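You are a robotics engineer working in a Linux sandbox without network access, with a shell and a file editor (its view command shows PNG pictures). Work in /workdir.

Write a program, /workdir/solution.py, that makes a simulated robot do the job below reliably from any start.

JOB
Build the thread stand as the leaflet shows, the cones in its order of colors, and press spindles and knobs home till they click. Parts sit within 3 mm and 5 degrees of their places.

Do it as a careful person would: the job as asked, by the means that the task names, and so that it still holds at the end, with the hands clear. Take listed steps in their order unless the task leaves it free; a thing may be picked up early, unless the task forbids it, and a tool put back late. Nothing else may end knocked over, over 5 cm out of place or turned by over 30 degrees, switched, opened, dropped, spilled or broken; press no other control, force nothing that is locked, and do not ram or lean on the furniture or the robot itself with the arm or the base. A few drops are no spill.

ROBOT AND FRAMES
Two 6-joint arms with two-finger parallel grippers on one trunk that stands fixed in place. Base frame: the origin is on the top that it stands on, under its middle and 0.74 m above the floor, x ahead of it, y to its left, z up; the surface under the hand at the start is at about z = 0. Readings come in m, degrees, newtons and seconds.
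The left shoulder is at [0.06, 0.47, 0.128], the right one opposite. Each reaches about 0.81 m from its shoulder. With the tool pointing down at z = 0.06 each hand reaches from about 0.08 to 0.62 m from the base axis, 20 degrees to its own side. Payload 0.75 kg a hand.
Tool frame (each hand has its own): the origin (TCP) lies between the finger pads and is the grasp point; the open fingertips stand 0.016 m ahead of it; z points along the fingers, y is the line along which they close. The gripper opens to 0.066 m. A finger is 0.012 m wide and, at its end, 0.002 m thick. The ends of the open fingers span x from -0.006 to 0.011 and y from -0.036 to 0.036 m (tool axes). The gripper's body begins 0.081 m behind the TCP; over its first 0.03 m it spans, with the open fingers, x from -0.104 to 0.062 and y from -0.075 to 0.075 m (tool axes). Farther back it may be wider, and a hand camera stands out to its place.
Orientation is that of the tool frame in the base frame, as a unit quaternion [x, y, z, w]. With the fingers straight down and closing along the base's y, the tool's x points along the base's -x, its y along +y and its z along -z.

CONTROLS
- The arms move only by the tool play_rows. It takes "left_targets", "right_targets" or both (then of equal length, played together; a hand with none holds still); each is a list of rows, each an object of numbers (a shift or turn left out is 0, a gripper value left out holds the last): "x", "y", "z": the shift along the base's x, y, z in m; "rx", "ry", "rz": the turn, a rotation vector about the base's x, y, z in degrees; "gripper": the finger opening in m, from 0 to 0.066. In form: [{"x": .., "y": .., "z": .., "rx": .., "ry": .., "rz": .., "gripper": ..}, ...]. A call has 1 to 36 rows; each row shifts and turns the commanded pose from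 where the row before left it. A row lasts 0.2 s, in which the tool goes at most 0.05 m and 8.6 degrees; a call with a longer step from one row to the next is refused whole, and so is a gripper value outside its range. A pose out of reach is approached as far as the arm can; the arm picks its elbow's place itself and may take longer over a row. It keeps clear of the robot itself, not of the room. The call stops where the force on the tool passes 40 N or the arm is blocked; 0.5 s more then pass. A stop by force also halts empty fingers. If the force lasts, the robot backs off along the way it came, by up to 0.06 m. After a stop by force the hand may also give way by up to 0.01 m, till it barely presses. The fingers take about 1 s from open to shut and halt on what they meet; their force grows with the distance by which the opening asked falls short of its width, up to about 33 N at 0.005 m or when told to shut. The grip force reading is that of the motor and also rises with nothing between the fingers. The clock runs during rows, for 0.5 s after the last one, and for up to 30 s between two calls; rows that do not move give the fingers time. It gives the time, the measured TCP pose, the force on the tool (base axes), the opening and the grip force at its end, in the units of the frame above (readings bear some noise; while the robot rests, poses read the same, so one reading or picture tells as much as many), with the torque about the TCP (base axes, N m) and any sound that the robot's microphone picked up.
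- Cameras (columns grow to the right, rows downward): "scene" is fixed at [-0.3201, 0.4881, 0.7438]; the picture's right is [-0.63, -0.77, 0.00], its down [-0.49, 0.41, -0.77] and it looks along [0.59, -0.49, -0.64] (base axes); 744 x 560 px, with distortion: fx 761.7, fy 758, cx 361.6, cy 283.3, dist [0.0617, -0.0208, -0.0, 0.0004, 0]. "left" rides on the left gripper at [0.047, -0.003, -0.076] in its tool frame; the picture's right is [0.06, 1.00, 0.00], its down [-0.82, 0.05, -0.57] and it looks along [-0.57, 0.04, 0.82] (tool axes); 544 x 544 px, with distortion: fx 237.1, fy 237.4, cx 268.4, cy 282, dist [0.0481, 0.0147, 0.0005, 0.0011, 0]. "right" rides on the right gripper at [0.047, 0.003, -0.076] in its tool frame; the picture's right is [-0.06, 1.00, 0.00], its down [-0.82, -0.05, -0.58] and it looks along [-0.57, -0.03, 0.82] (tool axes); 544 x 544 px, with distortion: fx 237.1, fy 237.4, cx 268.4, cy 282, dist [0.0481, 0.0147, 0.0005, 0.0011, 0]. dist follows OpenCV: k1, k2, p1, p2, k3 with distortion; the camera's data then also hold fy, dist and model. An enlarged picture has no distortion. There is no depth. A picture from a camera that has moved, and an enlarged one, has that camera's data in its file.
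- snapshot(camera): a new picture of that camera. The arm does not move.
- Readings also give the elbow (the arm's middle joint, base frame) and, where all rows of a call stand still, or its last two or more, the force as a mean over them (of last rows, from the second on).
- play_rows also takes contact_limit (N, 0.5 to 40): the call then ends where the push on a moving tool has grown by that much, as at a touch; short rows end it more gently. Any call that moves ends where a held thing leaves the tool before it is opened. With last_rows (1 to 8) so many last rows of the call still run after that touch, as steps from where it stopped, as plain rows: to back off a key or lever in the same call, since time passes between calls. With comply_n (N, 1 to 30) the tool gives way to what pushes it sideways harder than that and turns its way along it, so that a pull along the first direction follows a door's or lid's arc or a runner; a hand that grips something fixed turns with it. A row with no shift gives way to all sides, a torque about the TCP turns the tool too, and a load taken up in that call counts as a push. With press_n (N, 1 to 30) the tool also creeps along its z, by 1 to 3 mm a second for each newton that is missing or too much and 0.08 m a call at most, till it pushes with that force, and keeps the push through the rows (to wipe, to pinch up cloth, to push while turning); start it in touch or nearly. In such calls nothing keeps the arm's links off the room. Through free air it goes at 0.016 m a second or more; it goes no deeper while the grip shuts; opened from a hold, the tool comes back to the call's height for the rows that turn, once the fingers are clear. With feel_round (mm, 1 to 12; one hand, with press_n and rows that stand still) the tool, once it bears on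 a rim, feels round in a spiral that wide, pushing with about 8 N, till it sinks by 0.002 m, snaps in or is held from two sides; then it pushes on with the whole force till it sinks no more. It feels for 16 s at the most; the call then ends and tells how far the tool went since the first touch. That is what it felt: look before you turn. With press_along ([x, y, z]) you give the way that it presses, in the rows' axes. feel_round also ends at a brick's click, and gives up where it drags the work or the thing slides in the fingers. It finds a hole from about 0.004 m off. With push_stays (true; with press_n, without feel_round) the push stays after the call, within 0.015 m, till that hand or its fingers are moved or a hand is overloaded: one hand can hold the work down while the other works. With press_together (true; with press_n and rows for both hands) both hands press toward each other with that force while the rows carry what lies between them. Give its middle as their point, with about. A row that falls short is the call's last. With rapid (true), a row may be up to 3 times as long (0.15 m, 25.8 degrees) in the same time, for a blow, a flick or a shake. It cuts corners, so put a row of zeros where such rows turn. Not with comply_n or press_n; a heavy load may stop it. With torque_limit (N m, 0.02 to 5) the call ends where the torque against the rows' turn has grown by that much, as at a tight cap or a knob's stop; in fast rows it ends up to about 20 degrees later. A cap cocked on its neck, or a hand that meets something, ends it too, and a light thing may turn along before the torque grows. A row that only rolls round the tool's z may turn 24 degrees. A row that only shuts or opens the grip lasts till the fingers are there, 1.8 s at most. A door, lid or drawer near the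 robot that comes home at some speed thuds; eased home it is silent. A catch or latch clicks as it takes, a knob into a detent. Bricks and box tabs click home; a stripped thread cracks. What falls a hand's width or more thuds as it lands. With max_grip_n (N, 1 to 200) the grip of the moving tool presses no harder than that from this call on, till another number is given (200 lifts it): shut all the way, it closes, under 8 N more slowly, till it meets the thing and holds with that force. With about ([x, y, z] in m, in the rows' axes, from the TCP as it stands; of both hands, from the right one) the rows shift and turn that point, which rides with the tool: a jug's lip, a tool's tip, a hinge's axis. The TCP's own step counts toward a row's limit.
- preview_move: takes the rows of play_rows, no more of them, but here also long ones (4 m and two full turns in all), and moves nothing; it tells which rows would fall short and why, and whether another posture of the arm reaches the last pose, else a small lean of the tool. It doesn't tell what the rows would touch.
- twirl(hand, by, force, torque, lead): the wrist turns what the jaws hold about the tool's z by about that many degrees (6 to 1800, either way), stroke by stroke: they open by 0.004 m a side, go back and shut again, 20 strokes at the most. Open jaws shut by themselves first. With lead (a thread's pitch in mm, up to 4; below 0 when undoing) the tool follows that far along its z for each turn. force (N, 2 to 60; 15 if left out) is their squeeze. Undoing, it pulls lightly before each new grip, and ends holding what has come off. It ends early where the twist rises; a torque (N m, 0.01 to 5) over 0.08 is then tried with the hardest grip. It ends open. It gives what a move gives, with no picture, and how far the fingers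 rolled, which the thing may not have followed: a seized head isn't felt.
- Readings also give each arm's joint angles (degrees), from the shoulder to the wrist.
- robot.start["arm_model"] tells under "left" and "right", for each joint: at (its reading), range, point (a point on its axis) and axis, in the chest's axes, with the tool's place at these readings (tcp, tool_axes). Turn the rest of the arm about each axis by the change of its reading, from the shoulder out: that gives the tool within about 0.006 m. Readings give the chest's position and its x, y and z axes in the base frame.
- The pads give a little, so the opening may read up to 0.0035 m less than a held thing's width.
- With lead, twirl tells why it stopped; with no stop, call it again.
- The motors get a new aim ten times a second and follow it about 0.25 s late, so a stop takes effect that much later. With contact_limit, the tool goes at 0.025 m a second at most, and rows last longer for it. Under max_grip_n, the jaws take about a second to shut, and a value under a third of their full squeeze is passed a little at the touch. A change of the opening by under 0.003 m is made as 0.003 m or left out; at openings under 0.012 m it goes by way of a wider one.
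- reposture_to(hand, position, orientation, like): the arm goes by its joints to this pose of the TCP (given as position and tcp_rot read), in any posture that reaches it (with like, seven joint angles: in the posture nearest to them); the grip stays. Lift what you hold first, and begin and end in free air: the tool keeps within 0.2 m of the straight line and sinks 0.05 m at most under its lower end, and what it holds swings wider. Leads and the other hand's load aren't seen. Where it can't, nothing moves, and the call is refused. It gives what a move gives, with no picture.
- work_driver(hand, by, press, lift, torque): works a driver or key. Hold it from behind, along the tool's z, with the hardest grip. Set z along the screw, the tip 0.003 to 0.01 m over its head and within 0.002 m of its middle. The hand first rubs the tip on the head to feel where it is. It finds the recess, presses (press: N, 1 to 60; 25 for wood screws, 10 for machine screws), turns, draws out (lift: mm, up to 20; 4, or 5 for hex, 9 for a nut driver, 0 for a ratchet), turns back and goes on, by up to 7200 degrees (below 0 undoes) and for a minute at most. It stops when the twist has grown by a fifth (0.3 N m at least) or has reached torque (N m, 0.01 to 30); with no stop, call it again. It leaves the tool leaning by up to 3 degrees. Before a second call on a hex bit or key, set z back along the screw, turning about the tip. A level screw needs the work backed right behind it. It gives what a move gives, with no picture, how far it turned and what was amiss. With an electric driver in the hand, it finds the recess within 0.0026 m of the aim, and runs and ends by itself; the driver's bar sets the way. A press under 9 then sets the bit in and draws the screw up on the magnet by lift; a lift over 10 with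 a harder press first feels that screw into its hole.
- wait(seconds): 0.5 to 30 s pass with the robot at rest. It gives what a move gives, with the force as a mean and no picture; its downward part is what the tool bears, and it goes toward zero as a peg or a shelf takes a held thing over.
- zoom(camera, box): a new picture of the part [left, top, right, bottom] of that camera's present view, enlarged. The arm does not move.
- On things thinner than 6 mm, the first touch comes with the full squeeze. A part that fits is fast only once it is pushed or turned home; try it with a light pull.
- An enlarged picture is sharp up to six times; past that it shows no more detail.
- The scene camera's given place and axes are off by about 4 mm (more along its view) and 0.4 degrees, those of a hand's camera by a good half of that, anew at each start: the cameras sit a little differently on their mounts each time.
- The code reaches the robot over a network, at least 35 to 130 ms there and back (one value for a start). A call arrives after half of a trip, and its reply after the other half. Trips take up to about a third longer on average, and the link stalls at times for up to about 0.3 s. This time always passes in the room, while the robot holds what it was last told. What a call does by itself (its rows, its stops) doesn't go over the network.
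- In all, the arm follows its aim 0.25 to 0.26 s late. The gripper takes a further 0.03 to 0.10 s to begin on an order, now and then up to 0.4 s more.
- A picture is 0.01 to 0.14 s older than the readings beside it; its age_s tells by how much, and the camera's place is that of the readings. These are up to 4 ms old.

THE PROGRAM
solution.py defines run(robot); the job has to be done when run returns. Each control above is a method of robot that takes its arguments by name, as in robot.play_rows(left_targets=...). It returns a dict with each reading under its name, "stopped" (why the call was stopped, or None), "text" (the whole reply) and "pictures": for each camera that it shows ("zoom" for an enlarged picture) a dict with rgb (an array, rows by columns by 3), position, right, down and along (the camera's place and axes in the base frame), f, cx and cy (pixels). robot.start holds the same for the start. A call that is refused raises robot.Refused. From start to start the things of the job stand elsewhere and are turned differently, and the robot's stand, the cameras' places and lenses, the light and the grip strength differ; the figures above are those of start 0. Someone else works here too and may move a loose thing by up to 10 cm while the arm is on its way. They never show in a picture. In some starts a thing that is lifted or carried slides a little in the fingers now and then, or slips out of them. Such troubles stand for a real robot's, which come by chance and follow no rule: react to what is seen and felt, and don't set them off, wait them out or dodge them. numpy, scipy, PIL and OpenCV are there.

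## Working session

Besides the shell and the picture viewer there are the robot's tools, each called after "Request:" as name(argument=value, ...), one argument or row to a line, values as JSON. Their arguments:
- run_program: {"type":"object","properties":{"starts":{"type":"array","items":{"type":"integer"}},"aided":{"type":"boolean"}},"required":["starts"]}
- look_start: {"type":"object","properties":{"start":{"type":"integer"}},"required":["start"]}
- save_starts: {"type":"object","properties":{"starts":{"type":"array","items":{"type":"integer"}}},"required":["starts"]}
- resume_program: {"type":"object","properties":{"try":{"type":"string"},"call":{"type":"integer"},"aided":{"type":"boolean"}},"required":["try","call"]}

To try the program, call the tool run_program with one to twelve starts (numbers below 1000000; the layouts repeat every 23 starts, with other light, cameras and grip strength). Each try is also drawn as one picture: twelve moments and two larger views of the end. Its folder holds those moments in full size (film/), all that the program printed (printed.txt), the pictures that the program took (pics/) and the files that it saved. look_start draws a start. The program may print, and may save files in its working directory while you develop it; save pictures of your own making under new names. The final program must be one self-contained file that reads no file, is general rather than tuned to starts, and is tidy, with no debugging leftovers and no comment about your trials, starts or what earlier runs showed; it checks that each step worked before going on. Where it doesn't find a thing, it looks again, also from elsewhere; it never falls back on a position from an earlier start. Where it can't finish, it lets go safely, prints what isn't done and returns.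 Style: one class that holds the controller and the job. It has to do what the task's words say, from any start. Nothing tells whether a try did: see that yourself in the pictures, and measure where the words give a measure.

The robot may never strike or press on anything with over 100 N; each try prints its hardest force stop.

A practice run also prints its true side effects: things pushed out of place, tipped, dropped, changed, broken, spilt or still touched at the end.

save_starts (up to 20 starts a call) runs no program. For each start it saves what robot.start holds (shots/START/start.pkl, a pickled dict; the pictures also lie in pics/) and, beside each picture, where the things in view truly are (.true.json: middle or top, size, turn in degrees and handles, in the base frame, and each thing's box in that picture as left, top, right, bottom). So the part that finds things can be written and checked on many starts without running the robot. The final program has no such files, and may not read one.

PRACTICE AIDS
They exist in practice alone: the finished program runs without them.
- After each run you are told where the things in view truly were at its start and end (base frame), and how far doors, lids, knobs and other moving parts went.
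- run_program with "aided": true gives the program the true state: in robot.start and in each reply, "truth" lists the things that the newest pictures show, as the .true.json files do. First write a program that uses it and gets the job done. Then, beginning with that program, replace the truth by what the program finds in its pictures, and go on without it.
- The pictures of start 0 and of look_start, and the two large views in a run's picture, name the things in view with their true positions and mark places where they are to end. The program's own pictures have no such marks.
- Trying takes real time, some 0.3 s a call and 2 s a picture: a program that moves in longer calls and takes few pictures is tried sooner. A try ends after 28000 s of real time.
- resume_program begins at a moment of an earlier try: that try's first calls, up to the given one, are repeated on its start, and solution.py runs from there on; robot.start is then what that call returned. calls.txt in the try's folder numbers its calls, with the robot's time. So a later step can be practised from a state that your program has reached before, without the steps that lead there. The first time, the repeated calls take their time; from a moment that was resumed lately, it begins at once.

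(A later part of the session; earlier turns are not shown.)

```bash
cd /workdir && cat src/30_vision.py src/40_spot.py src/45_stray.py
```

```text
def edge(points, across, along, sign):
    """Rows of an edge model. sign: 1 if brighter toward across, -1 if darker, 0 if not known."""
    points = np.asarray(points, float)
    return np.c_[points, np.broadcast_to(across, points.shape), np.broadcast_to(along, points.shape), np.full(len(points), sign)]


def line_edge(a, b, n, across, sign=1):
    return edge(np.linspace(a, b, n), across, unit(np.subtract(b, a)), sign)


def ring_edge(middle, radius, n, sign=1):
    a = np.arange(n) * 2 * np.pi / n
    out = np.c_[np.cos(a), np.sin(a), np.zeros(n)]
    return edge(middle + radius * out, out, np.cross(UP, out), sign)


def slab_edge(x, y, z, corner, spacing, sign):
    """The outline of a level rectangle, without its corners; across points outward."""
    nx, ny = (int((hi - lo - 2 * corner) / spacing) + 2 for lo, hi in (x, y))
    return np.concatenate([line_edge((x[0] + corner, y[k], z), (x[1] - corner, y[k], z), nx, (0, 2 * k - 1, 0), sign) for k in (0, 1)]
                          + [line_edge((x[k], y[0] + corner, z), (x[k], y[1] - corner, z), ny, (2 * k - 1, 0, 0), sign) for k in (0, 1)])


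FLAT_EDGES = {
    "base": np.concatenate([slab_edge((-0.168, 0.168), (-0.048, 0.036), 0, 0.01, 0.005, -1),
                            slab_edge((-0.12, 0.12), (-0.045, -0.03), 0.0003, 0.002, 0.005, 1)]
                           + [ring_edge((x, 0, 0), HOLE_RADIUS, 24) for x in HOLE_X]),
    "bar": np.concatenate([slab_edge((-0.16, 0.16), (-0.011, 0.011), 0.009, 0.005, 0.005, 0)]
                          + [ring_edge((x, 0, 0.009), 0.0045, 16, 0) for x in HOLE_X[::5]]
                          + [ring_edge((x, 0, 0.0091), r, 14, sign) for x in EYELET_X for r, sign in ((0.0055, -1), (0.0029, 1))]),
    "rack": slab_edge((-0.067, 0.067), (-0.0443, 0.0443), RACK_TOP, 0.006, 0.004, 0),
    "leaflet": slab_edge((-0.21, 0.21), (0, 0.3), 0, 0.005, 0.008, -1),
}


def model_edges(kind, eye):
    """The edges of a thing that show from the eye, all in the thing's own frame."""
    if kind in FLAT_EDGES:
        return FLAT_EDGES[kind]
    shape = TURNED[kind]
    outline = np.array(shape.outline) / 1000
    edges = [ring_edge((0, 0, z / 1000), r / 1000, 36, sign) for z, r, sign in shape.rims]
    for (z0, r0), (z1, r1) in zip(outline, outline[1:]):
        if z1 - z0 > 0.007:
            cosine = (r0 + (r1 - r0) * (eye[2] - z0) / (z1 - z0)) / max(np.hypot(eye[0], eye[1]), 1e-6)
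            for side in (-1, 1) if abs(cosine) < 0.97 else ():
                out = turn_z(np.arctan2(eye[1], eye[0]) + side * np.arccos(cosine))[:, 0]
                edges.append(line_edge(r0 * out + z0 * UP, r1 * out + z1 * UP, int(np.sqrt(z1 - z0) * 100), out, 0))
    edges = np.concatenate(edges)
    ahead = edges[:, None, :3] + unit(eye - edges[:, :3])[:, None] * np.geomspace(0.001, 0.18, 30)[:, None]
    radius = np.hypot(ahead[..., 0], ahead[..., 1])
    inside = (radius < np.interp(ahead[..., 2], *outline.T, left=0, right=0) - 1e-4) & (radius > shape.bore / 1000 + 1e-4)
    return edges[~inside.any(1)]


def in_sight(view, points, screen=np.zeros((0, 4))):
    """Which points lie in the picture, not hidden by the fingers or by the balls of the screen."""
    eye = view.pose[:3, 3]
    shown = (sample(view.free, project(view, points), cv2.INTER_NEAREST) > 0) & (unit(points - eye) @ view.pose[:3, 2] > 0.2)
    if shown.any():
        shown[shown] = ~blocked(eye, points[shown], screen)
    return shown


def trace_edges(view, T, edges, reach):
    """Seeks each edge of a model placed at T across its projection, up to reach pixels away."""
    points = carry(T, edges[:, :3])
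    at = project(view, points)
    across, along = (project(view, points + 1e-4 * edges[:, k:k + 3] @ T[:3, :3].T) - at for k in (3, 6))
    along = unit(along)
    normal = np.c_[-along[:, 1], along[:, 0]]
    normal *= np.sign((across * normal).sum(1) + 1e-12)[:, None]
    steps = np.arange(-reach - 1.0, reach + 1.01, 0.5)
    spots = at[:, None] + normal[:, None] * steps[:, None]
    colours = np.maximum(sum(sample(view.colours, spots + k * along[:, None], cv2.INTER_CUBIC) for k in (-1, 0, 1)) / 3, 0)

    def slopes(profile):
        rise, sign = profile[:, 2:] - profile[:, :-2], edges[:, 9:]
        return np.where(sign == 0, np.sqrt((rise ** 2).mean(2)), sign * rise.mean(2))

    slope = slopes(colours ** GAMMA)
    row, k = np.arange(len(at)), np.clip(slope.argmax(1), 1, slope.shape[1] - 2)
    a, b, c = slope[row, k - 1], slope[row, k], slope[row, k + 1]
    found = at + normal * (steps[k + 1] + 0.5 * np.clip(0.5 * (a - c) / np.minimum(a - 2 * b + c, -1e-9), -1, 1))[:, None]
    good = (slopes(colours)[row, k] > 3 + 2.5 * view.grain) & (b >= a) & (b >= c) & (sample(view.free, found, cv2.INTER_NEAREST) > 0)
    return Record(view=view, points=edges[good, :3], pixels=found[good], normal=normal[good], shown=len(edges))


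def fit_pose(views, kind, T, spread, reaches, pivot=(0, 0, 0), screen=np.zeros((0, 4)), squash=1.0):
    """Fits a thing's pose to the edges in the views, starting from T.

    spread tells how far it may be off: along and about its own axes, turning about the pivot.
    reaches are the search widths (m), screen holds the balls of other things that may hide it,
    and squash is the share of its width along y that is left in a grip."""
    spread, x = np.asarray(spread, float), np.zeros(6)
    free = np.diag(spread)[spread > 0]

    def pose(x):
        return T @ frame(x[:3] + pivot, turn(x[3:])) @ frame(np.negative(pivot))

    def misses(x):
        P = pose(x)
        return np.concatenate([((project(e.view, carry(P, e.points)) - e.pixels) * e.normal).sum(1) for e in seen])

    for reach in reaches:
        seen, noise, P = [], [], pose(x)
        for view in views:
            eye = view.pose[:3, 3]
            edges = model_edges(kind, carry(inverse(P), eye)) * np.r_[np.tile((1, squash, 1), 3), 1]
            edges = edges[in_sight(view, carry(P, edges[:, :3]), screen)]
            if len(edges):
                scale = view.f / np.median((carry(P, edges[:, :3]) - eye) @ view.pose[:3, 2])
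                seen.append(trace_edges(view, P, edges, np.clip(reach * scale, 1.5, 60)))
                noise += [max(0.3, reach * scale / 6)] * len(seen[-1].points)
        if len(noise) < 10:
            return Record(pose=T, share=0.0, count=0, shown=sum(e.shown for e in seen), cover=np.diag(spread ** 2))
        noise = np.array(noise)
        for _ in range(3):
            miss = misses(x)
            J = np.stack([(misses(x + 1e-3 * d) - miss) / 1e-3 for d in free], 1)
            step = np.zeros(len(free))
            for _ in range(6):
                weight = 0.25 / (noise ** 2 + (miss + J @ step) ** 2)
                H = J.T @ (J * weight[:, None]) + np.eye(len(free))
                step = -np.linalg.solve(H, J.T @ (weight * miss) + x[spread > 0] / spread[spread > 0])
            x = x + step @ free
            if np.abs(J @ step).max() < 0.5:
                break
    count, shown = int((np.abs(misses(x)) < np.maximum(0.7, 2 * noise)).sum()), sum(e.shown for e in seen)
    return Record(pose=pose(x), share=count / shown, count=count, shown=shown, cover=free.T @ np.linalg.inv(H) @ free)


def dark_spots(view):
    """Pixels of small round dark spots on a light ground."""
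    size = int(0.03 * view.f / max(view.pose[2, 3], 0.1)) | 1
    ground = cv2.morphologyEx(view.grey, cv2.MORPH_CLOSE, cv2.getStructuringElement(cv2.MORPH_RECT, (size, size)))
    mask = (view.grey < 0.68 * ground) & (ground > 0.65 * np.percentile(view.grey, 97)) & (view.free > 0)
    _, _, stats, middles = cv2.connectedComponentsWithStats(mask.astype(np.uint8))
    area = stats[:, 4] * pixel_area(view, middles, BASE_TOP)
    near = np.linalg.norm(on_level(view, middles, BASE_TOP)[:, :2] - (0.2, 0), axis=1) < 0.36
    return middles[(stats[:, 4] > 8) & (stats[:, 4] > 0.5 * stats[:, 2] * stats[:, 3]) & (area > 3e-5) & (area < 3.5e-4) & near]


def spot_base(view, near=None):
    """Finds the empty base by its row of holes, in a view whose pose may be some degrees off."""
    pixels = dark_spots(view)
    spots = on_level(view, pixels, BASE_TOP)
    guesses = []
    for i, j in zip(*np.nonzero(np.abs(np.linalg.norm(spots[:, None] - spots, axis=2) / 0.121 - 1) < 0.25)):
        for k in range(4):
            step = (spots[j] - spots[i]) / (HOLE_X[k + 2] - HOLE_X[k])
            holes = spots[i] + (HOLE_X - HOLE_X[k])[:, None] * step
            T = frame(holes.mean(0), turn_z(np.arctan2(step[1], step[0])))
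            if near is not None and (T[:3, 0] @ near[:3, 0] < 0.95 or np.linalg.norm(T[:3, 3] - near[:3, 3]) > 0.06):
                continue
            gaps = np.linalg.norm(holes[:, None] - spots, axis=2)
            hit = gaps.min(1) < 0.016
            strip, beside = (sample(view.grey, project(view, carry(T, [(x, y, 0) for x in np.linspace(-0.1, 0.1, 15)]))) for y in (-0.0375, 0.018))
            dark = ((strip < 0.6 * beside) & (strip > 0)).mean()
            if hit.sum() >= 4 and dark > 0.3:
                guesses.append((hit.sum() + 2 * dark, T, hit, pixels[gaps.argmin(1)[hit]]))
    best, tried = None, set()
    for _, T, hit, matched in sorted(guesses, key=lambda g: -g[0]):
        key = hit.tobytes() + matched.tobytes()
        if key in tried or len(tried) == 5:
            continue
        tried.add(key)
        holes, eye = np.c_[HOLE_X, np.zeros((6, 2))][hit], view.pose[:3, 3]

        def moved(x):
            swing = frame(eye, turn(x[:3])) @ frame(-eye)
            return swing @ shifted(T, x[3:6]) @ frame(R=turn_z(x[6]))

        x = least_squares(lambda x: np.r_[(project(view, carry(moved(x), holes)) - matched).ravel() / 0.5,
                                         x / (0.04, 0.04, 0.04, 0.1, 0.1, 0.004, 0.1)], np.zeros(7), x_scale=0.01).x
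        fit = fit_pose([view], "base", moved(x), (0.02, 0.02, 0.02, 0.1, 0.1, 0.1), (0.006, 0.004, 0.002, 0.001, 0.0005, 0.0005))
        if fit.share > 0.65 and fit.count > 130 and (best is None or fit.count > best.count):
            best = fit
            if fit.share > 0.8:
                break
    return best


def coloured(view, colour):
    """The mask of a colour in a wide view, with the table taken as white."""
    if view.hsv is None:
        table = np.array([(x, y, 0) for x in np.arange(0.03, 0.48, 0.01) for y in np.arange(-0.42, 0.42, 0.01)])
        table = table[in_sight(view, table)]
        white = np.median(sample(view.colours, project(view, table)) if len(table) > 50 else view.colours[view.free > 0], 0)
        view.hsv = cv2.cvtColor(view.colours / np.maximum(white, 1), cv2.COLOR_RGB2HSV)
        view.hsv[..., 0] = (view.hsv[..., 0] + 40) % 360 - 40
    return cv2.inRange(view.hsv, *np.transpose(COLOURS[colour]).astype(float)) & view.free


def masked(view, balls):
    """The view without the parts of it that the balls cover."""
    free, c = view.free.copy(), carry(inverse(view.pose), balls[:, :3])
    ahead = unit(c)[:, 2] > 0.4
    radii = view.f * (balls[:, 3] + 0.003) * np.linalg.norm(c, axis=1) / np.maximum(c[:, 2], 1e-3) ** 2
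    for pixel, radius in zip(project(view, balls[ahead, :3]), radii[ahead]):
        cv2.circle(free, pixel.astype(int), int(min(radius, 999)) + 1, 0, -1)
    return Record(**{**vars(view), "free": free})


def in_workspace(points):
    return (np.abs(np.asarray(points)[..., :2] - (0.3, 0)) < (0.37, 0.56)).all(-1)


def blobs(view, colour, z, least, most):
    """The middle pixels of the patches of a colour whose area, if they lie at the level z, is within bounds."""
    mask = cv2.morphologyEx(coloured(view, colour), cv2.MORPH_OPEN, np.ones((2, 2)))
    _, _, stats, middles = cv2.connectedComponentsWithStats(mask)
    points, area = on_level(view, middles, z), stats[:, 4] * pixel_area(view, middles, z)
    return middles[1:][((area > least) & (area < most) & (stats[:, 4] > 12) & in_workspace(points))[1:]]


def flat_shapes(views, colour, z, half, angles, least, step=0.003):
    """Level poses at which a rectangle of that half size (a disc, for a single number) has the colour and its surround has not."""
    grid = np.stack(np.broadcast_arrays(np.arange(-0.1, 0.7, step)[:, None], np.arange(-0.6, 0.6, step), z), -1)
    hits, looks = np.zeros((2, *grid.shape[:2]), np.float32)
    for view in views:
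        pixels, sight = project(view, grid), unit(grid - view.pose[:3, 3])
        weight = (sample(view.free, pixels, cv2.INTER_NEAREST) > 0) * (sight @ view.pose[:3, 2] > 0.3) * np.maximum(-sight[..., 2] - 0.4, 0) ** 2
        hits, looks = hits + weight * sample(coloured(view, colour), pixels, cv2.INTER_NEAREST), looks + weight
    seen, hits = np.float32(looks > 0), np.float32(hits / np.maximum(looks, 1e-9))
    reach = int(np.linalg.norm(half) / step) + 6
    x, y = np.mgrid[-reach:reach + 1, -reach:reach + 1] * step
    best, best_angle = np.zeros((2, *seen.shape))
    for a in angles:
        if np.isscalar(half):
            out = np.hypot(x, y) - half
        else:
            out = np.maximum(np.abs(x * np.cos(a) + y * np.sin(a)) - half[0], np.abs(y * np.cos(a) - x * np.sin(a)) - half[1])
        shares = []
        for zone in (out < -0.002, (out > 0.005) & (out < 0.014)):
            hit, looked = (cv2.filter2D(image, -1, np.float32(zone / zone.sum()), borderType=cv2.BORDER_CONSTANT) for image in (hits, seen))
            shares.append(hit / np.maximum(looked, 0.8 if not shares else 0.3))
        score = shares[0] - shares[1]
        best_angle, best = np.where(score > best, a, best_angle), np.maximum(best, score)
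    peaks = np.argwhere((best > least) & (best == cv2.dilate(best, np.ones((15, 15)))))
    return [level_pose((*grid[i, j, :2], best_angle[i, j]), z) for i, j in sorted(peaks, key=lambda p: -best[tuple(p)])[:8]]


def spot_leaflet(view):
    """Finds the leaflet by the row of four cones in its picture of the finished stand."""
    drawn = DRAWN_CONES @ turn_x(LEAFLET_SLOPE).T
    z = drawn[:, 2].mean() + 0.005
    spots = [(colour, on_level(view, pixel, z)) for colour in CONE_COLOURS for pixel in blobs(view, colour, z, 6e-5, 8e-4)]
    rows = []
    for (first, a), (last, b) in permutations(spots, 2):
        if first != last and b[1] < a[1] - 0.04 and np.linalg.norm(b - a) < 0.07:
            row = [min(spots, key=lambda s: np.linalg.norm(s[1] - p)) for p in np.linspace(a, b, 4)]
            if {colour for colour, _ in row} == set(CONE_COLOURS):
                rows.append(row)
    for row in rows:
        points = np.array([on_level(view, project(view, p), height + 0.005) for (_, p), height in zip(row, drawn[:, 2])])
        along, drawn_along = points[3] - points[0], drawn[3] - drawn[0]
        yaw = np.arctan2(along[1], along[0]) - np.arctan2(drawn_along[1], drawn_along[0])
        foot = points.mean(0) - turn_z(yaw) @ drawn.mean(0)
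        T = frame(foot, turn_z(yaw) @ turn_x(LEAFLET_SLOPE))
        fit = fit_pose([view], "leaflet", T, (0.01, 0.005, 0.01, 0.02, 0.08, 0.05), (0.02, 0.012, 0.006, 0.003, 0.002))
        level = abs(fit.pose[2, 3]) < 0.012 and abs(fit.pose[2, 0]) < 0.03
        if level and fit.share > 0.45 and fit.count > 30 and np.linalg.norm(carry(fit.pose, DRAWN_CONES) - points, axis=1).max() < 0.012:
            return Record(pose=fit.pose, order=[colour for colour, _ in row], share=fit.share)
    return None


def evidence(view, colour, screen):
    """The view, with pictures that are high on a thing of that colour; a rod is known as a light streak."""
    light = np.float32(coloured(view, colour)) if colour else np.log(view.colours[..., 2] + 20) / 0.15
    view, mm = masked(view, screen), 0.001 * view.f / view.pose[2, 3]
    light, kernel = cv2.GaussianBlur(light, (0, 0), 0.8 * mm), np.ones((int(3 * mm) | 1,) * 2)
    view.inner, view.outer = cv2.dilate(light, kernel), cv2.erode(light, kernel)
    view.seeds = np.argwhere((light - cv2.blur(light, (int((120 if colour else 30) * mm),) * 2) > 0.4) & (view.free > 0))[:, ::-1]
    view.seeds = view.seeds[in_workspace(on_level(view, view.seeds, 0.03)) & (rays(view, view.seeds)[:, 2] < -0.55)]
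    return view


def likeness(views, kind, middles, axes):
    """How well rollers with those middles and axes stand out in the views, judged on lines across them."""
    _, half, radius = ROLLER[kind]
    along, weights = np.r_[np.linspace(-0.88, 0.88, 9), -1, 1], np.r_[np.ones(9), -2, -2]
    hits, looks, shadow = 0, 4, 0.005 if kind in ("pad", "bar") else 0.0015
    for view in views:
        sight = unit(middles - view.pose[:3, 3])
        across, facing = unit(np.cross(axes, sight)), np.abs((axes * sight).sum(1, keepdims=True))
        straight, cap = half * np.sqrt(1.0001 - facing ** 2), radius * facing + 1e-4
        width = radius * np.sqrt(1 - np.clip((np.abs(along) * (straight + cap) - straight) / cap, 0, 0.88) ** 2)
        lines = (middles[:, None] + (along * half)[:, None] * axes[:, None]
                 + (along * cap + (0.0035 + shadow) * np.trunc(along))[..., None] * np.cross(sight, across)[:, None])
        rises, shown = [], sight @ view.pose[:3, 2:3] > 0.4
        for side in (-across[:, None], across[:, None]):
            inner, outer = (project(view, lines + (width + extra)[..., None] * side) for extra in (-0.004, shadow))
            rises.append(sample(view.inner, inner) - sample(view.outer, outer))
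            shown = shown & (sample(view.free, inner, cv2.INTER_NEAREST) > 0) & (sample(view.free, outer, cv2.INTER_NEAREST) > 0)
        hits, looks = hits + (np.clip(np.minimum(*rises), 0, 1) * shown) @ weights, looks + shown[:, :9].sum(1)
    return hits / looks


def roller_poses(views, kind, balls, around, within, luck):
    """Groups of poses of a part that may lie any way up, the likeliest first, found by drawing many and bettering the best.

    The part is expected to lie about that near to a point, outside the balls, and to rest on them or on the table."""
    middle, half, radius = ROLLER[kind]
    points = np.concatenate([np.zeros((0, 3))] + [
        on_level(view, view.seeds[luck.integers(len(view.seeds), size=n)], 0.004 + luck.exponential(0.02, (n, 1)).clip(0, 0.15))
        for view in views for n in [30000 // len(views)] if len(view.seeds)])
    points = points[np.linalg.norm(points[:, :2] - around[:2], axis=1) < 2 * within + half]
    if len(points) < 20:
        return []
    axes = unit(luck.normal(size=points.shape) * np.array([(1, 1, 0), (1, 1, 0), (1, 1, 0.3), (1, 1, 1), (0.01, 0.01, 1)])[luck.integers(5, size=len(points))])
    middles, size, tree = points + luck.uniform(-0.5, 0.5, (len(points), 1)) * half * axes, max(half, radius), cKDTree(balls[:, :3])
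    for step in (0.01, 0.008, 0.006, 0.004, 0.003, 0.002, 0.001, 0):
        lowest = half * np.abs(axes[:, 2]) + (0.005 if kind == "bar" else radius * np.hypot(*axes.T[:2])) - 0.001
        middles[:, 2] = np.maximum(middles[:, 2], lowest)
        distance, nearest = tree.query(middles[:, None] + half * np.linspace(-0.9, 0.9, 7)[:, None] * axes[:, None], distance_upper_bound=0.06)
        gaps = distance - np.r_[balls[:, 3], 0][nearest]
        afloat = np.clip(np.minimum(middles[:, 2] - lowest, gaps.min(1) - radius - 0.002), 0, 0.01)
        far = np.linalg.norm(middles[:, :2] - around[:2], axis=1) / within
        scores = likeness(views, kind, middles, axes) - (gaps < 0).mean(1) - 20 * afloat - 0.15 * np.minimum(far, 1.4) ** 2
        if step == 0.01:
            order = np.argsort(-scores)[:4000]
            cells = (middles[order, :2] // 0.04) @ (1, 100)
            best = order[np.sort(np.concatenate([np.flatnonzero(cells == cell)[:15] for cell in set(cells)]))][:200]
        else:
            best = scores.reshape(-1, 20).argmax(1) + 20 * np.arange(len(scores) // 20)
        middles, axes, scores = (np.repeat(values[best], 20, 0) for values in (middles, axes, scores))
        shakes = step * luck.random((len(axes), 1)) * (np.arange(len(axes)) % 20 > 0)[:, None]
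        middles = middles + shakes * (0.6 * luck.normal(size=axes.shape) + half / 0.03 * axes * luck.normal(size=shakes.shape))
        axes = unit(axes + 0.6 * shakes / size * luck.normal(size=axes.shape))
    groups = []
    for k in 20 * np.argsort(-scores[::20])[:(scores[::20] > 0.2).sum()]:
        group = next((group for group in groups if np.linalg.norm(middles[k] - middles[group[0]]) < 0.025 + half / 2), None)
        if group is None:
            groups.append([k])
            if len(groups) < 5: LOG("  likely", kind, round(scores[k], 2), middles[k] * 1e3, axes[k])  # dev
        elif all(np.linalg.norm(middles[k] - middles[j]) + size * np.linalg.norm(np.cross(axes[k], axes[j])) > min(0.006, size / 2) for j in group):
            group.append(k)
    return [[frame(middles[k], axis_frame(kind, way * axes[k])) @ frame(-middle * UP) for k in group[:8] for way in (1, -1)] for group in groups]


def best_roller(views, kind, poses, screen, solid):
    """The best fit of a part to the views from any of the poses; it is judged view by view, as they differ a little."""
    middle, half, radius = ROLLER[kind]
    swing, pivot = 0.005 / max(half, radius), middle * UP
    spread = np.array([0.005, 0.005, 0.005, 0.1 if kind == "bar" else swing, swing, swing * (kind == "bar")])

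    def possible(pose):
        own = carry_balls(pose, BALLS[kind])
        return bottom(own) > -0.008 and (gap_to_balls(own, solid) > -0.008 or (kind in RODS and abs(pose[2, 2]) > 0.99))

    def fitted(poses):
        fits = [fit_pose(views, kind, T, spread, (0.008, 0.004, 0.002), pivot, screen) for T in poses]
        return sorted((fit for fit in fits if possible(fit.pose)), key=lambda fit: -fit.count)[:4]

    fits = fitted(poses)
    if fits and half > 0.04:
        along, ways = (np.eye(3)[0], [fits[0].pose]) if kind == "bar" else (UP, [fits[0].pose, reverse(kind, fits[0].pose)])
        fits = fits[:2] + fitted([T @ frame(d * along) for T in ways for d in np.arange(-0.5 * half, 0.5 * half, 0.008)])
    for fit in fits:
        singles = [fit_pose([view], kind, fit.pose, spread * (0.3, 0.3, 0.3, 0.1, 0.1, 0.1), (0.003, 0.0015, 0.0007, 0.0005), pivot, screen) for view in views]
        due = [max(single.shown, 0.7 * len(model_edges(kind, carry(inverse(fit.pose), view.pose[:3, 3])))) for single, view in zip(singles, views)]
        fit.share = sum(single.count for single in singles) / sum(due)
        LOG("    fit", kind, round(fit.share, 2), [(round(s.share, 2), s.count) for s in singles], carry(fit.pose, pivot) * 1e3, fit.pose[:3, 2]) if VERBOSE else 0  # dev
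    return max(fits, key=lambda fit: fit.share, default=Record(pose=poses[0], share=0.0))


def hold_changes(kind, pose, pivot):
    """Poses to which a held part may have slid, or swung about the pivot, each with a doubt, the likeliest first; it hardly swings uphill."""
    middle, length = ROLLER[kind][0] * UP, 2 * ROLLER[kind][0]
    sinks = np.arange(-3, (length - pivot[2]) / 0.005 + 1) * 0.005 if kind in RODS else (-0.004, 0, 0.005, 0.01, 0.015)
    changes = []
    for swing in np.arange(-14, 15) * 0.07:
        swung = pose @ frame(pivot, turn_y(swing)) @ frame(-pivot)
        doubt = min(0.6 * abs(swing), 0.25) + 40 * max((carry(swung, middle) - carry(pose, middle))[2], 0)
        changes += [(doubt + min(8 * abs(sink), 0.12), swung @ frame(-sink * UP)) for sink in sinks]
    return sorted(changes, key=lambda change: change[0])


def reverse(kind, pose):
    return pose @ frame(2 * ROLLER[kind][0] * UP, turn_y(np.pi))


def axis_frame(kind, axis):
    """The axes of a part with that long or turning axis, its y level."""
    R = turn_z(np.arctan2(axis[1], axis[0])) @ turn_y(np.arccos(np.clip(axis[2], -1, 1)))
    return R @ turn_y(-np.pi / 2) if kind == "bar" else R


def resting_pose(kind, spot, R):
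    """The pose of a part that is turned so and touches the table, its middle over the spot."""
    T = frame(spot, R) @ frame(-ROLLER[kind][0] * UP)
    if kind not in TURNED:
        return shifted(T, -bottom(carry_balls(T, BALLS[kind])) * UP)
    return shifted(T, (max(r * np.hypot(*R[:2, 2]) - z * R[2, 2] for z, r in TURNED[kind].outline) / 1000 - T[2, 3]) * UP)
```

```bash
cd /workdir && cat src/50_class.py
```

```text
class ThreadStand:
    """The controller of both arms and the job."""

    def __init__(self, robot):
        self.robot, self.state = robot, robot.start
        self.lens = robot.start["pictures"]
        self.arm = {hand: self.new_arm(hand) for hand in HANDS}
        self.things = {name: Record(kind=kind, colour=colour, on=None, local=None, lost=True, stray=False, hole=None, home=False) for name, kind, colour in THINGS}
        self.order = None
        self.fixtures = np.concatenate([TRUNK, *(carry_balls(frame(arm.shoulder * (1, 1, 0)), FOOT) for arm in self.arm.values())])
        for hand in HANDS:
            self.rebase(hand)
        self.clicks, self.offers, self.searches = 0, 0, Counter()
        self.luck, self.unrest, self.shunned = np.random.default_rng(0), 0.0, []

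    # ---- Arms

    def new_arm(self, hand):
        picture = self.lens[hand]
        arm = Record(shoulder=np.add(self.state["arm_model"][hand]["point"][1], self.state["chest position"]).round(3),
                     zero=np.zeros(6), calibration=np.zeros(12))
        arm.told_mount = arm.mount = inverse(self.reading(hand)) @ self.camera_frame(picture)
        return arm

    @staticmethod
    def camera_frame(picture):
        u, _, vt = np.linalg.svd(np.stack([picture["right"], picture["down"], picture["along"]], 1))
        return frame(picture["position"], u @ vt)

    def reading(self, hand):
        return frame(self.state[hand + "_position"], Rotation.from_quat(self.state[hand + "_tcp_rot"]).as_matrix())

    def joints(self, hand):
        """The true joint angles: those read, plus each joint's calibrated zero."""
        arm = self.arm[hand]
        return arm_angles(arm.shoulder, self.reading(hand)) + arm.zero

    def tool(self, hand, q=None):
        return arm_points(self.arm[hand].shoulder, self.joints(hand) if q is None else q)[2]

    def solve(self, hand, T):
        """Joint angles for a tool frame, or None beyond the arm's reach."""
        q = arm_angles(self.arm[hand].shoulder, T)
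        return q if (q > JOINT_LOW).all() and (q < JOINT_HIGH).all() else None

    def play(self, hand, rows, **options):
        try:
            self.state = self.robot.play_rows(**{hand + "_targets": rows}, **options)
        except self.robot.Refused as refusal:
            raise RuntimeError(f"a move was refused ({refusal})")
        self.clicks += any(line.startswith("heard") and ("snap" in line or "click" in line) for line in self.state["text"].splitlines())
        if self.state["stopped"]:
            self.rebase(hand)
        return self.state["stopped"]

    def drive(self, hand, path, rest=0, opening=None, push=None, touching=False, **options):
        """Takes up the joints' slack and runs through joint angles, one row each, aiming ahead by friction and sag.

        push is a (point, force) that the hand is to exert at the end."""
        arm = self.arm[hand]
        start = anchor = self.joints(hand)
        way, rows = np.zeros(6), []
        taut = start + np.clip(path[0] - start, *np.radians([-0.06, 0.06]))
        for q in path if push else [taut, taut, *path]:
            moving = np.abs(q - anchor) > np.radians(0.05)
            way, anchor = np.where(moving, np.sign(q - anchor), way), np.where(moving, q, anchor)
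            aim = q + way * FRICTION + self.sag(hand, q)
            if push:
                aim += joint_torques(arm.shoulder, q, *push) / STIFFNESS
            last, arm.command = arm.command, self.tool(hand, aim - arm.zero)
            step = np.r_[arm.command[:3, 3] - last[:3, 3], np.degrees(turn_vector(arm.command[:3, :3] @ last[:3, :3].T))]
            n = int(np.ceil(max(np.linalg.norm(step[:3]) / 0.049, np.linalg.norm(step[3:]) / 8.4, 1e-6)))
            rows += [dict(zip(("x", "y", "z", "rx", "ry", "rz"), map(float, step / n)))] * n
        if opening is not None:
            rows[0] = dict(rows[0], gripper=float(opening))
        rows += [{}] * rest
        stopped = None
        while rows and not stopped:
            stopped, rows = self.play(hand, rows[:36], **options), rows[36:]
        if stopped and not (push or touching or "left the tool" in stopped):
            raise RuntimeError(f"the {hand} hand met something ({stopped})")
        q = self.joints(hand)
        ahead = aim - q - self.sag(hand, q)
        if not (stopped or push or touching):
            stuck = (len(path) < 3) & (way * (q - start) < np.radians(0.04))
            due = np.where(way == 0, np.clip(ahead, -FRICTION, FRICTION), way * (FRICTION - stuck * np.radians(0.12)))
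            gain = np.where(np.abs(due - ahead) > np.radians(0.8), 0.8, arm.doubt)
            arm.command, arm.doubt = self.tool(hand, aim + gain * (due - ahead) - arm.zero), max(0.35, 0.7 * arm.doubt)
        return stopped

    def rebase(self, hand):
        """Takes the commanded pose to be the one that holds the arm where it is."""
        arm, q = self.arm[hand], self.joints(hand)
        arm.command, arm.doubt = self.tool(hand, q + self.sag(hand, q) - arm.zero), 1.0

    def sag(self, hand, q):
        return SAG * joint_torques(self.arm[hand].shoulder, q, self.tool(hand, q)[:3, 3], UP)

    def glide(self, hand, goal, speed=0.05, **options):
        """Moves the tool along a straight line to a frame."""
        T = self.tool(hand)
        shift, swing = goal[:3, 3] - T[:3, 3], turn_vector(goal[:3, :3] @ T[:3, :3].T)
        n = int(np.ceil(max(np.linalg.norm(shift), 0.25 * np.linalg.norm(swing), 1e-6) / (0.2 * speed)))
        path = [arm_angles(self.arm[hand].shoulder, frame(T[:3, 3] + s * shift, turn(s * swing) @ T[:3, :3])) for s in np.arange(1, n + 1) / n]
        return self.drive(hand, path, **options)

    def steer(self, hand, goal, points, **options):
        """One short step that brings points of the tool to where the goal frame has them, moving only the joints that are worth their jitter."""
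        shoulder, q, T, points = self.arm[hand].shoulder, self.joints(hand), self.tool(hand), np.atleast_2d(points)
        at, shift, swing = carry(T, points), np.diag([1, 1, 0.4]), np.diag([0.04, 0.04, 0.01])
        J = np.array([joint_torques(shoulder, q, p, force) for p in at for force in shift]
                     + [joint_torques(shoulder, q, at[0], np.zeros(3), moment) for moment in swing])
        due = np.r_[((carry(goal, points) - at) @ shift).ravel(), swing @ turn_vector(goal[:3, :3] @ T[:3, :3].T)]
        steps = [np.linalg.lstsq(J * used, due, rcond=None)[0] * used for used in list(product((0, 1), repeat=6))[1:]]
        step = min(steps, key=lambda s: ((J @ s - due) ** 2).sum() + ((J * np.hypot(JITTER * (s != 0), 0.1 * s)) ** 2).sum())
        LOG("    steer", self.miss(hand, goal, points).mean(0) * 1e3, np.degrees(step)) if VERBOSE else 0  # dev
        return self.drive(hand, [q + step], **options)

    def miss(self, hand, goal, points):
        return carry(self.tool(hand), points) - carry(goal, points)

    def settle(self, hand, goal, points, within, tries=10):
        """Nudges the tool till points of it lie where the goal frame has them, judged mainly across the table."""
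        for _ in range(tries):
            if np.linalg.norm(self.miss(hand, goal, points) * (1, 1, 0.35), axis=-1).max() < within:
                break
            self.steer(hand, goal, points)

    def grip(self, hand, opening):
        self.play(hand, [{"gripper": float(opening)}])
        return self.width(hand)

    def pinch(self, hand, opening):
        """Closes on something soft to just that opening, anew if the fingers come to rest elsewhere."""
        for _ in range(5):
            self.grip(hand, opening)
            for _ in range(2):
                self.play(hand, [{}] * 3)
            LOG("  pinch", self.width(hand) * 1e3, self.state[hand + "_finger_force"])  # dev
            if abs(self.width(hand) - opening) < 0.0013:
                break
            self.grip(hand, opening + 0.012)
        return self.width(hand)

    # ---- The map of things

    def pose(self, name):
        """The frame of a thing or of a hand. A thing's own is kept relative to what it is on."""
        if name is None or name in HANDS:
            return np.eye(4) if name is None else self.tool(name)
        return self.pose(self.things[name].on) @ self.things[name].local

    def note(self, name, T, on=None):
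        thing = self.things[name]
        thing.on, thing.local, thing.lost = on, inverse(self.pose(on)) @ T, False

    def lose(self, name):
        """Takes a part to be astray: anywhere near its place on the map, and any way up."""
        thing = self.things[name]
        self.note(name, self.pose(name))
        thing.lost, thing.stray, thing.hole, thing.home = True, True, None, False

    def held(self, hand):
        return next((name for name, thing in self.things.items() if thing.on == hand), None)

    def balls(self, names):
        known = [carry_balls(self.pose(name), BALLS[self.things[name].kind]) for name in names if self.things[name].local is not None]
        return np.concatenate(known + [np.zeros((0, 4))])

    def screen(self, *names):
        """The balls of all that may hide these things."""
        return self.balls(name for name, thing in self.things.items() if name not in names and not thing.lost)

    # ---- Keeping clear

    def scenery(self, without=(), floor=0.0):
        """The balls of all that stands on the table and rises above the floor."""
        balls = np.r_[self.fixtures, self.balls(n for n, thing in self.things.items() if n not in without and thing.on not in HANDS)]
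        return balls[balls[:, 2] + balls[:, 3] > floor + 0.003]

    def arm_balls(self, hand):
        """The balls of an arm and its load, with room to spare."""
        elbow, wrist, T = arm_points(self.arm[hand].shoulder, self.joints(hand))
        return np.concatenate([balls_between(self.arm[hand].shoulder, elbow, 0.06), balls_between(elbow, wrist, 0.06), balls_between(wrist, T[:3, 3], 0.06),
                               [[*carry(T, (0, 0, -0.1)), 0.13]], self.balls(filter(None, [self.held(hand)]))])

    def gap(self, hand, q, balls, boxes, load=None, floor=0.0):
        """The least distance of the arm, its hand and its load from the balls, and of the hand's body from the floor."""
        shoulder = self.arm[hand].shoulder
        elbow, wrist, T = arm_points(shoulder, q)
        far = balls[np.linalg.norm(balls[:, :3] - shoulder, axis=1) > 0.17]
        gaps = [gap_to_boxes(boxes, T, balls), undersides(boxes, T)[-4:].min() - floor,
                gap_to_link(shoulder, elbow, 0.035, far), gap_to_link(elbow, wrist, 0.032, far)]
        if load is not None:
            gaps.append(gap_to_balls(carry_balls(T, load), balls))
        return min(gaps)

    def load(self, hand):
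        thing = self.things.get(self.held(hand))
        return thing and carry_balls(thing.local, BALLS[thing.kind])

    def width(self, hand):
        return min(self.state[hand + "_grip_width"], OPEN)

    def route(self, hand, goal, opening=None, margin=0.02):
        """Joint angles of a clear way to the goal's joint angles, or None."""
        arm, start = self.arm[hand], self.joints(hand)
        balls, load = np.r_[self.scenery(), self.arm_balls(HANDS[hand == "left"])], self.load(hand)
        boxes = hand_boxes(max(self.width(hand), opening or 0))

        def lowest(T):
            return min(undersides(boxes, T).min(), 9 if load is None else bottom(carry_balls(T, load)))

        ends = [(self.tool(hand, q)[:3, 3], self.gap(hand, q, balls, boxes, load), lowest(self.tool(hand, q))) for q in (start, goal)]

        def raised(q, z, inward):
            T = self.tool(hand, q)
            T[:2, 3] += inward * unit((arm.shoulder - T[:3, 3])[:2])
            T[2, 3] = max(T[2, 3], z)
            return np.clip(arm_angles(arm.shoulder, T), JOINT_LOW, JOINT_HIGH)

        def clear(a, b):
            for s in np.random.default_rng(0).permutation(np.linspace(0, 1, int(np.abs(b - a) @ (0.6, 0.6, 0.5, 0.25, 0.25, 0.12) / 0.012) + 2)):
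                q = a + s * (b - a)
                T = self.tool(hand, q)
                need = min([margin] + [gap - 0.002 + 0.1 * np.linalg.norm(T[:3, 3] - end) for end, gap, _ in ends])
                height = min([CRUISE] + [z - 0.004 + 0.7 * np.linalg.norm(T[:2, 3] - end[:2]) for end, _, z in ends])
                if lowest(T) < height or self.gap(hand, q, balls, boxes, load) < need:
                    return False
            return True

        if clear(start, goal):
            return [goal]
        low = min(end[2] for end, _, _ in ends)
        for inward in (0.0, 0.06, -0.06, 0.12):
            for z in np.arange(low + 0.04, 0.43, 0.03):
                a, b = raised(start, z, inward), raised(goal, z, inward)
                if clear(a, b) and clear(start, a) and clear(b, goal):
                    return [a, b, goal]
        rng = np.random.default_rng(1)
        trees = ([[start]], [[goal]])
        for n in range(400):
            mine, theirs = trees[n % 2], trees[1 - n % 2]
            branch = mine[rng.integers(len(mine))]
            T = self.tool(hand, branch[-1] + rng.normal(0, (0, 0, 0, 0.1, 0.1, 0.5)))
            q = self.solve(hand, shifted(T, rng.normal((0, 0, 0.03), 0.05)))
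            if q is not None and clear(branch[-1], q):
                mine.append(branch + [q])
                other = min(theirs, key=lambda b: np.abs(b[-1] - q) @ (0.6, 0.6, 0.5, 0.25, 0.25, 0.12))
                if clear(q, other[-1]):
                    way = mine[-1] + other[::-1]
                    return (way[::-1] if n % 2 else way)[1:]
        return None

    def travel(self, hand, goal, opening=None, rest=1):
        """Goes to a tool frame by a clear way."""
        q = self.solve(hand, goal)
        way = None if q is None else self.route(hand, q, opening)
        if way is None:
            raise RuntimeError(f"no clear way for the {hand} hand")
        speed, path, before = 0.026 if self.held(hand) else 0.04, [], self.joints(hand)
        for after in way:
            frames = [self.tool(hand, before + s * (after - before)) for s in np.linspace(0, 1, 5)]
            rows = sum(max(np.linalg.norm(a[:3, 3] - b[:3, 3]) / speed, np.linalg.norm(turn_vector(a[:3, :3] @ b[:3, :3].T)) / 0.125)
                       for a, b in zip(frames, frames[1:]))
            if rows > 0.02:
                n = int(np.ceil(rows)) + 2
                shares = np.cumsum(np.minimum(np.minimum(np.arange(n), np.arange(n)[::-1]) + 1, 3))
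                path += [before + s * (after - before) for s in shares / shares[-1]]
                before = after
        stopped = self.drive(hand, path or [q], rest=rest, opening=opening)
        if stopped or np.linalg.norm(self.tool(hand)[:3, 3] - goal[:3, 3]) > 0.02:
            raise RuntimeError(f"the {hand} hand did not get there ({stopped})")

    def park(self, hand):
        goal = frame((0.26, SIDE[hand] * 0.53, 0.27), tool_axes(SIDE[hand] * 0.2))
        if np.linalg.norm(self.tool(hand)[:3, 3] - goal[:3, 3]) > 0.03:
            self.travel(hand, goal, rest=0)

    # ---- Cameras

    def look(self, camera, points=None, border=0.1):
        """A picture free of distortion, enlarged to the points if any are given."""
        lens = self.lens[camera]
        size = np.array(lens["rgb"].shape[1::-1], float)
        box = np.r_[0, 0, size]
        if points is not None:
            pose = self.camera_frame(lens) if camera == "scene" else self.tool(camera) @ self.arm[camera].mount
            c = carry(inverse(pose), points)
            n = c[:, :2] / np.maximum(c[:, 2:], 0.3 * np.linalg.norm(c, axis=1, keepdims=True))
            r2 = (n ** 2).sum(1, keepdims=True)
            k1, k2 = lens.get("dist", (0, 0))[:2]
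            pixels = np.clip(n * (1 + k1 * r2 + k2 * r2 ** 2) * lens["f"] + (lens["cx"], lens["cy"]), 0, size)
            half = size * np.clip((np.ptp(pixels, axis=0) / size).max() * (1 + 2 * border), 1 / 6, 1) / 2
            middle = np.clip((pixels.min(0) + pixels.max(0)) / 2, half, size - half)
            box = np.clip(np.r_[middle - half, middle + half], 0, np.r_[size, size])
        picture = self.robot.zoom(camera=camera, box=[round(float(b), 1) for b in box])["pictures"]["zoom"]
        return self.make_view(camera, picture)

    def make_view(self, camera, picture):
        view = new_view(picture["rgb"])
        view.camera, view.f, view.centre, view.pose = camera, picture["f"], np.array([picture["cx"], picture["cy"]]), self.camera_frame(picture)
        if camera in HANDS:
            arm = self.arm[camera]
            view.read_joints = arm_angles(arm.shoulder, frame(self.reading(camera)[:3, 3], view.pose[:3, :3] @ arm.told_mount[:3, :3].T))
            view.tool = self.tool(camera, view.read_joints + arm.zero)
            view.pose = view.tool @ arm.mount
            w = self.width(camera) / 2
            for s in (-1, 1):
                corners = [(x, s * (w + y), z) for z, xs, ys in FINGER for x in xs for y in ys]
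                outline = np.clip(project(view, carry(view.tool, corners)), -3e4, 3e4).astype(np.int32)
                cv2.fillConvexPoly(view.free, cv2.convexHull(outline), 0)
        return view

    # ---- Calibration

    def find_base(self):
        """Notes the base's rough pose, from high above or from the scene camera."""
        for hand, x, y, heading in (("left", 0.22, 0.1, 0.0), ("right", 0.22, -0.1, 0.0), ("left", 0.12, 0.12, -0.3),
                                    ("right", 0.3, -0.13, 0.3), ("left", 0.3, 0.16, -0.3), ("right", 0.12, -0.14, 0.3)):
            self.park(HANDS[hand == "left"])
            self.travel(hand, frame((x, y, 0.29), tool_axes(heading)))
            for camera in (hand, "scene"):
                fit = spot_base(self.look(camera))
                if fit:
                    return self.note("base", level_pose((*fit.pose[:2, 3], yaw_of(fit.pose)), BASE_TOP))
        raise RuntimeError("the base was not found")

    def calibration_frames(self, hand):
        """Tool frames that show the base with the wrist set in many ways."""
        shoulder, side = self.arm[hand].shoulder, SIDE[hand]
        for heading, lean, tip, height, aside in ((0, 0, 0, 0.22, 0.04), (75, 0, 0, 0.22, 0.03), (-60, 0, 0, 0.22, 0.05), (0, 0, 0, 0.3, 0.1),
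                                                  (-30, 25, 0, 0.22, 0.0), (-70, 35, 0, 0.22, -0.04), (-120, 0, 0, 0.22, 0.05), (-60, 10, 25, 0.22, 0.0),
                                                  (-60, 10, -25, 0.22, 0.0), (20, -15, 0, 0.22, 0.03), (-90, 15, 0, 0.27, 0.0), (-10, 30, 0, 0.24, 0.08)):
            R = turn_z(side * np.radians(heading)) @ turn(np.radians([tip, 0, 0])) @ tool_axes(0, np.radians(lean))
            sight = R @ unit(np.array([-0.2, 0, 1.0]))
            target = self.pose("base")[:3, 3] + (0, side * aside, 0)
            T = frame(target + sight * (height - BASE_TOP) / sight[2] + 0.03 * R[:, 0] * (-1, -1, 0), R)
            T[0, 3] = np.clip(T[0, 3], 0.08, 0.36)
            for _ in range(8):
                if self.solve(hand, T) is not None:
                    yield T
                    break
                T = shifted(T, 0.015 * unit((shoulder - T[:3, 3]) * (1, 1, 0)))

    def calibrate(self):
        """Finds each joint's zero and each camera's seat from many views of the base."""
        shots = []
        corners = [(x, y, 0) for x in (-0.18, 0.18) for y in (-0.06, 0.05)]
        for hand in HANDS:
            self.park(HANDS[hand == "left"])
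            for T in self.calibration_frames(hand):
                try:
                    self.travel(hand, T, rest=2)
                except RuntimeError:
                    continue
                view = self.look(hand, carry(self.pose("base"), corners))
                fit = spot_base(view)
                if fit:
                    shots.append(Record(hand=hand, q=view.read_joints, base=inverse(view.pose) @ fit.pose,
                                        root=np.linalg.cholesky(np.linalg.inv(fit.cover + np.diag(np.square([2e-4] * 3 + [8e-4] * 3)))).T))
                    misfits = self.fit_arms(shots)
        if shots:
            shots = [shot for shot, misfit in zip(shots, misfits) if misfit < 15]
        if min(sum(s.hand == hand for s in shots) for hand in HANDS) < 4:
            raise RuntimeError("too few views of the base to calibrate the arms")
        self.fit_arms(shots)

    def fit_arms(self, shots):
        """Fits the zeros, the cameras' seats and the base's pose to the shots; tells how badly each shot fits."""
        spread = np.tile([0.015, 0.008, 0.008, 0.025, 0.025, 0.025, 0.0025, 0.0025, 0.0025, 0.004, 0.004, 0.004], 2)
        first = {hand: 12 * k for k, hand in enumerate(HANDS)}

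        def mount(x, hand):
            return self.arm[hand].told_mount @ frame(x[first[hand] + 6:][:3], turn(x[first[hand] + 9:][:3]))

        def misses(x):
            mounts, base, out = {hand: mount(x, hand) for hand in HANDS}, inverse(level_pose(x[24:], BASE_TOP)), [x[:24] / spread]
            for s in shots:
                D = base @ self.tool(s.hand, s.q + x[first[s.hand]:][:6]) @ mounts[s.hand] @ s.base
                out.append(s.root @ np.r_[D[:3, 3], cv2.Rodrigues(D[:3, :3])[0].ravel()])
            return np.concatenate(out)

        base = self.pose("base")
        x = np.r_[self.arm["left"].calibration, self.arm["right"].calibration, base[:2, 3], yaw_of(base)]
        fit = least_squares(misses, x, x_scale=0.01, loss="soft_l1", f_scale=2.5, max_nfev=25)
        self.note("base", level_pose(fit.x[24:], BASE_TOP))
        for hand, arm in self.arm.items():
            arm.calibration = fit.x[first[hand]:][:12]
            arm.zero, arm.mount = arm.calibration[:6], mount(fit.x, hand)
        return np.abs(fit.fun[24:].reshape(-1, 6)).max(1)
```

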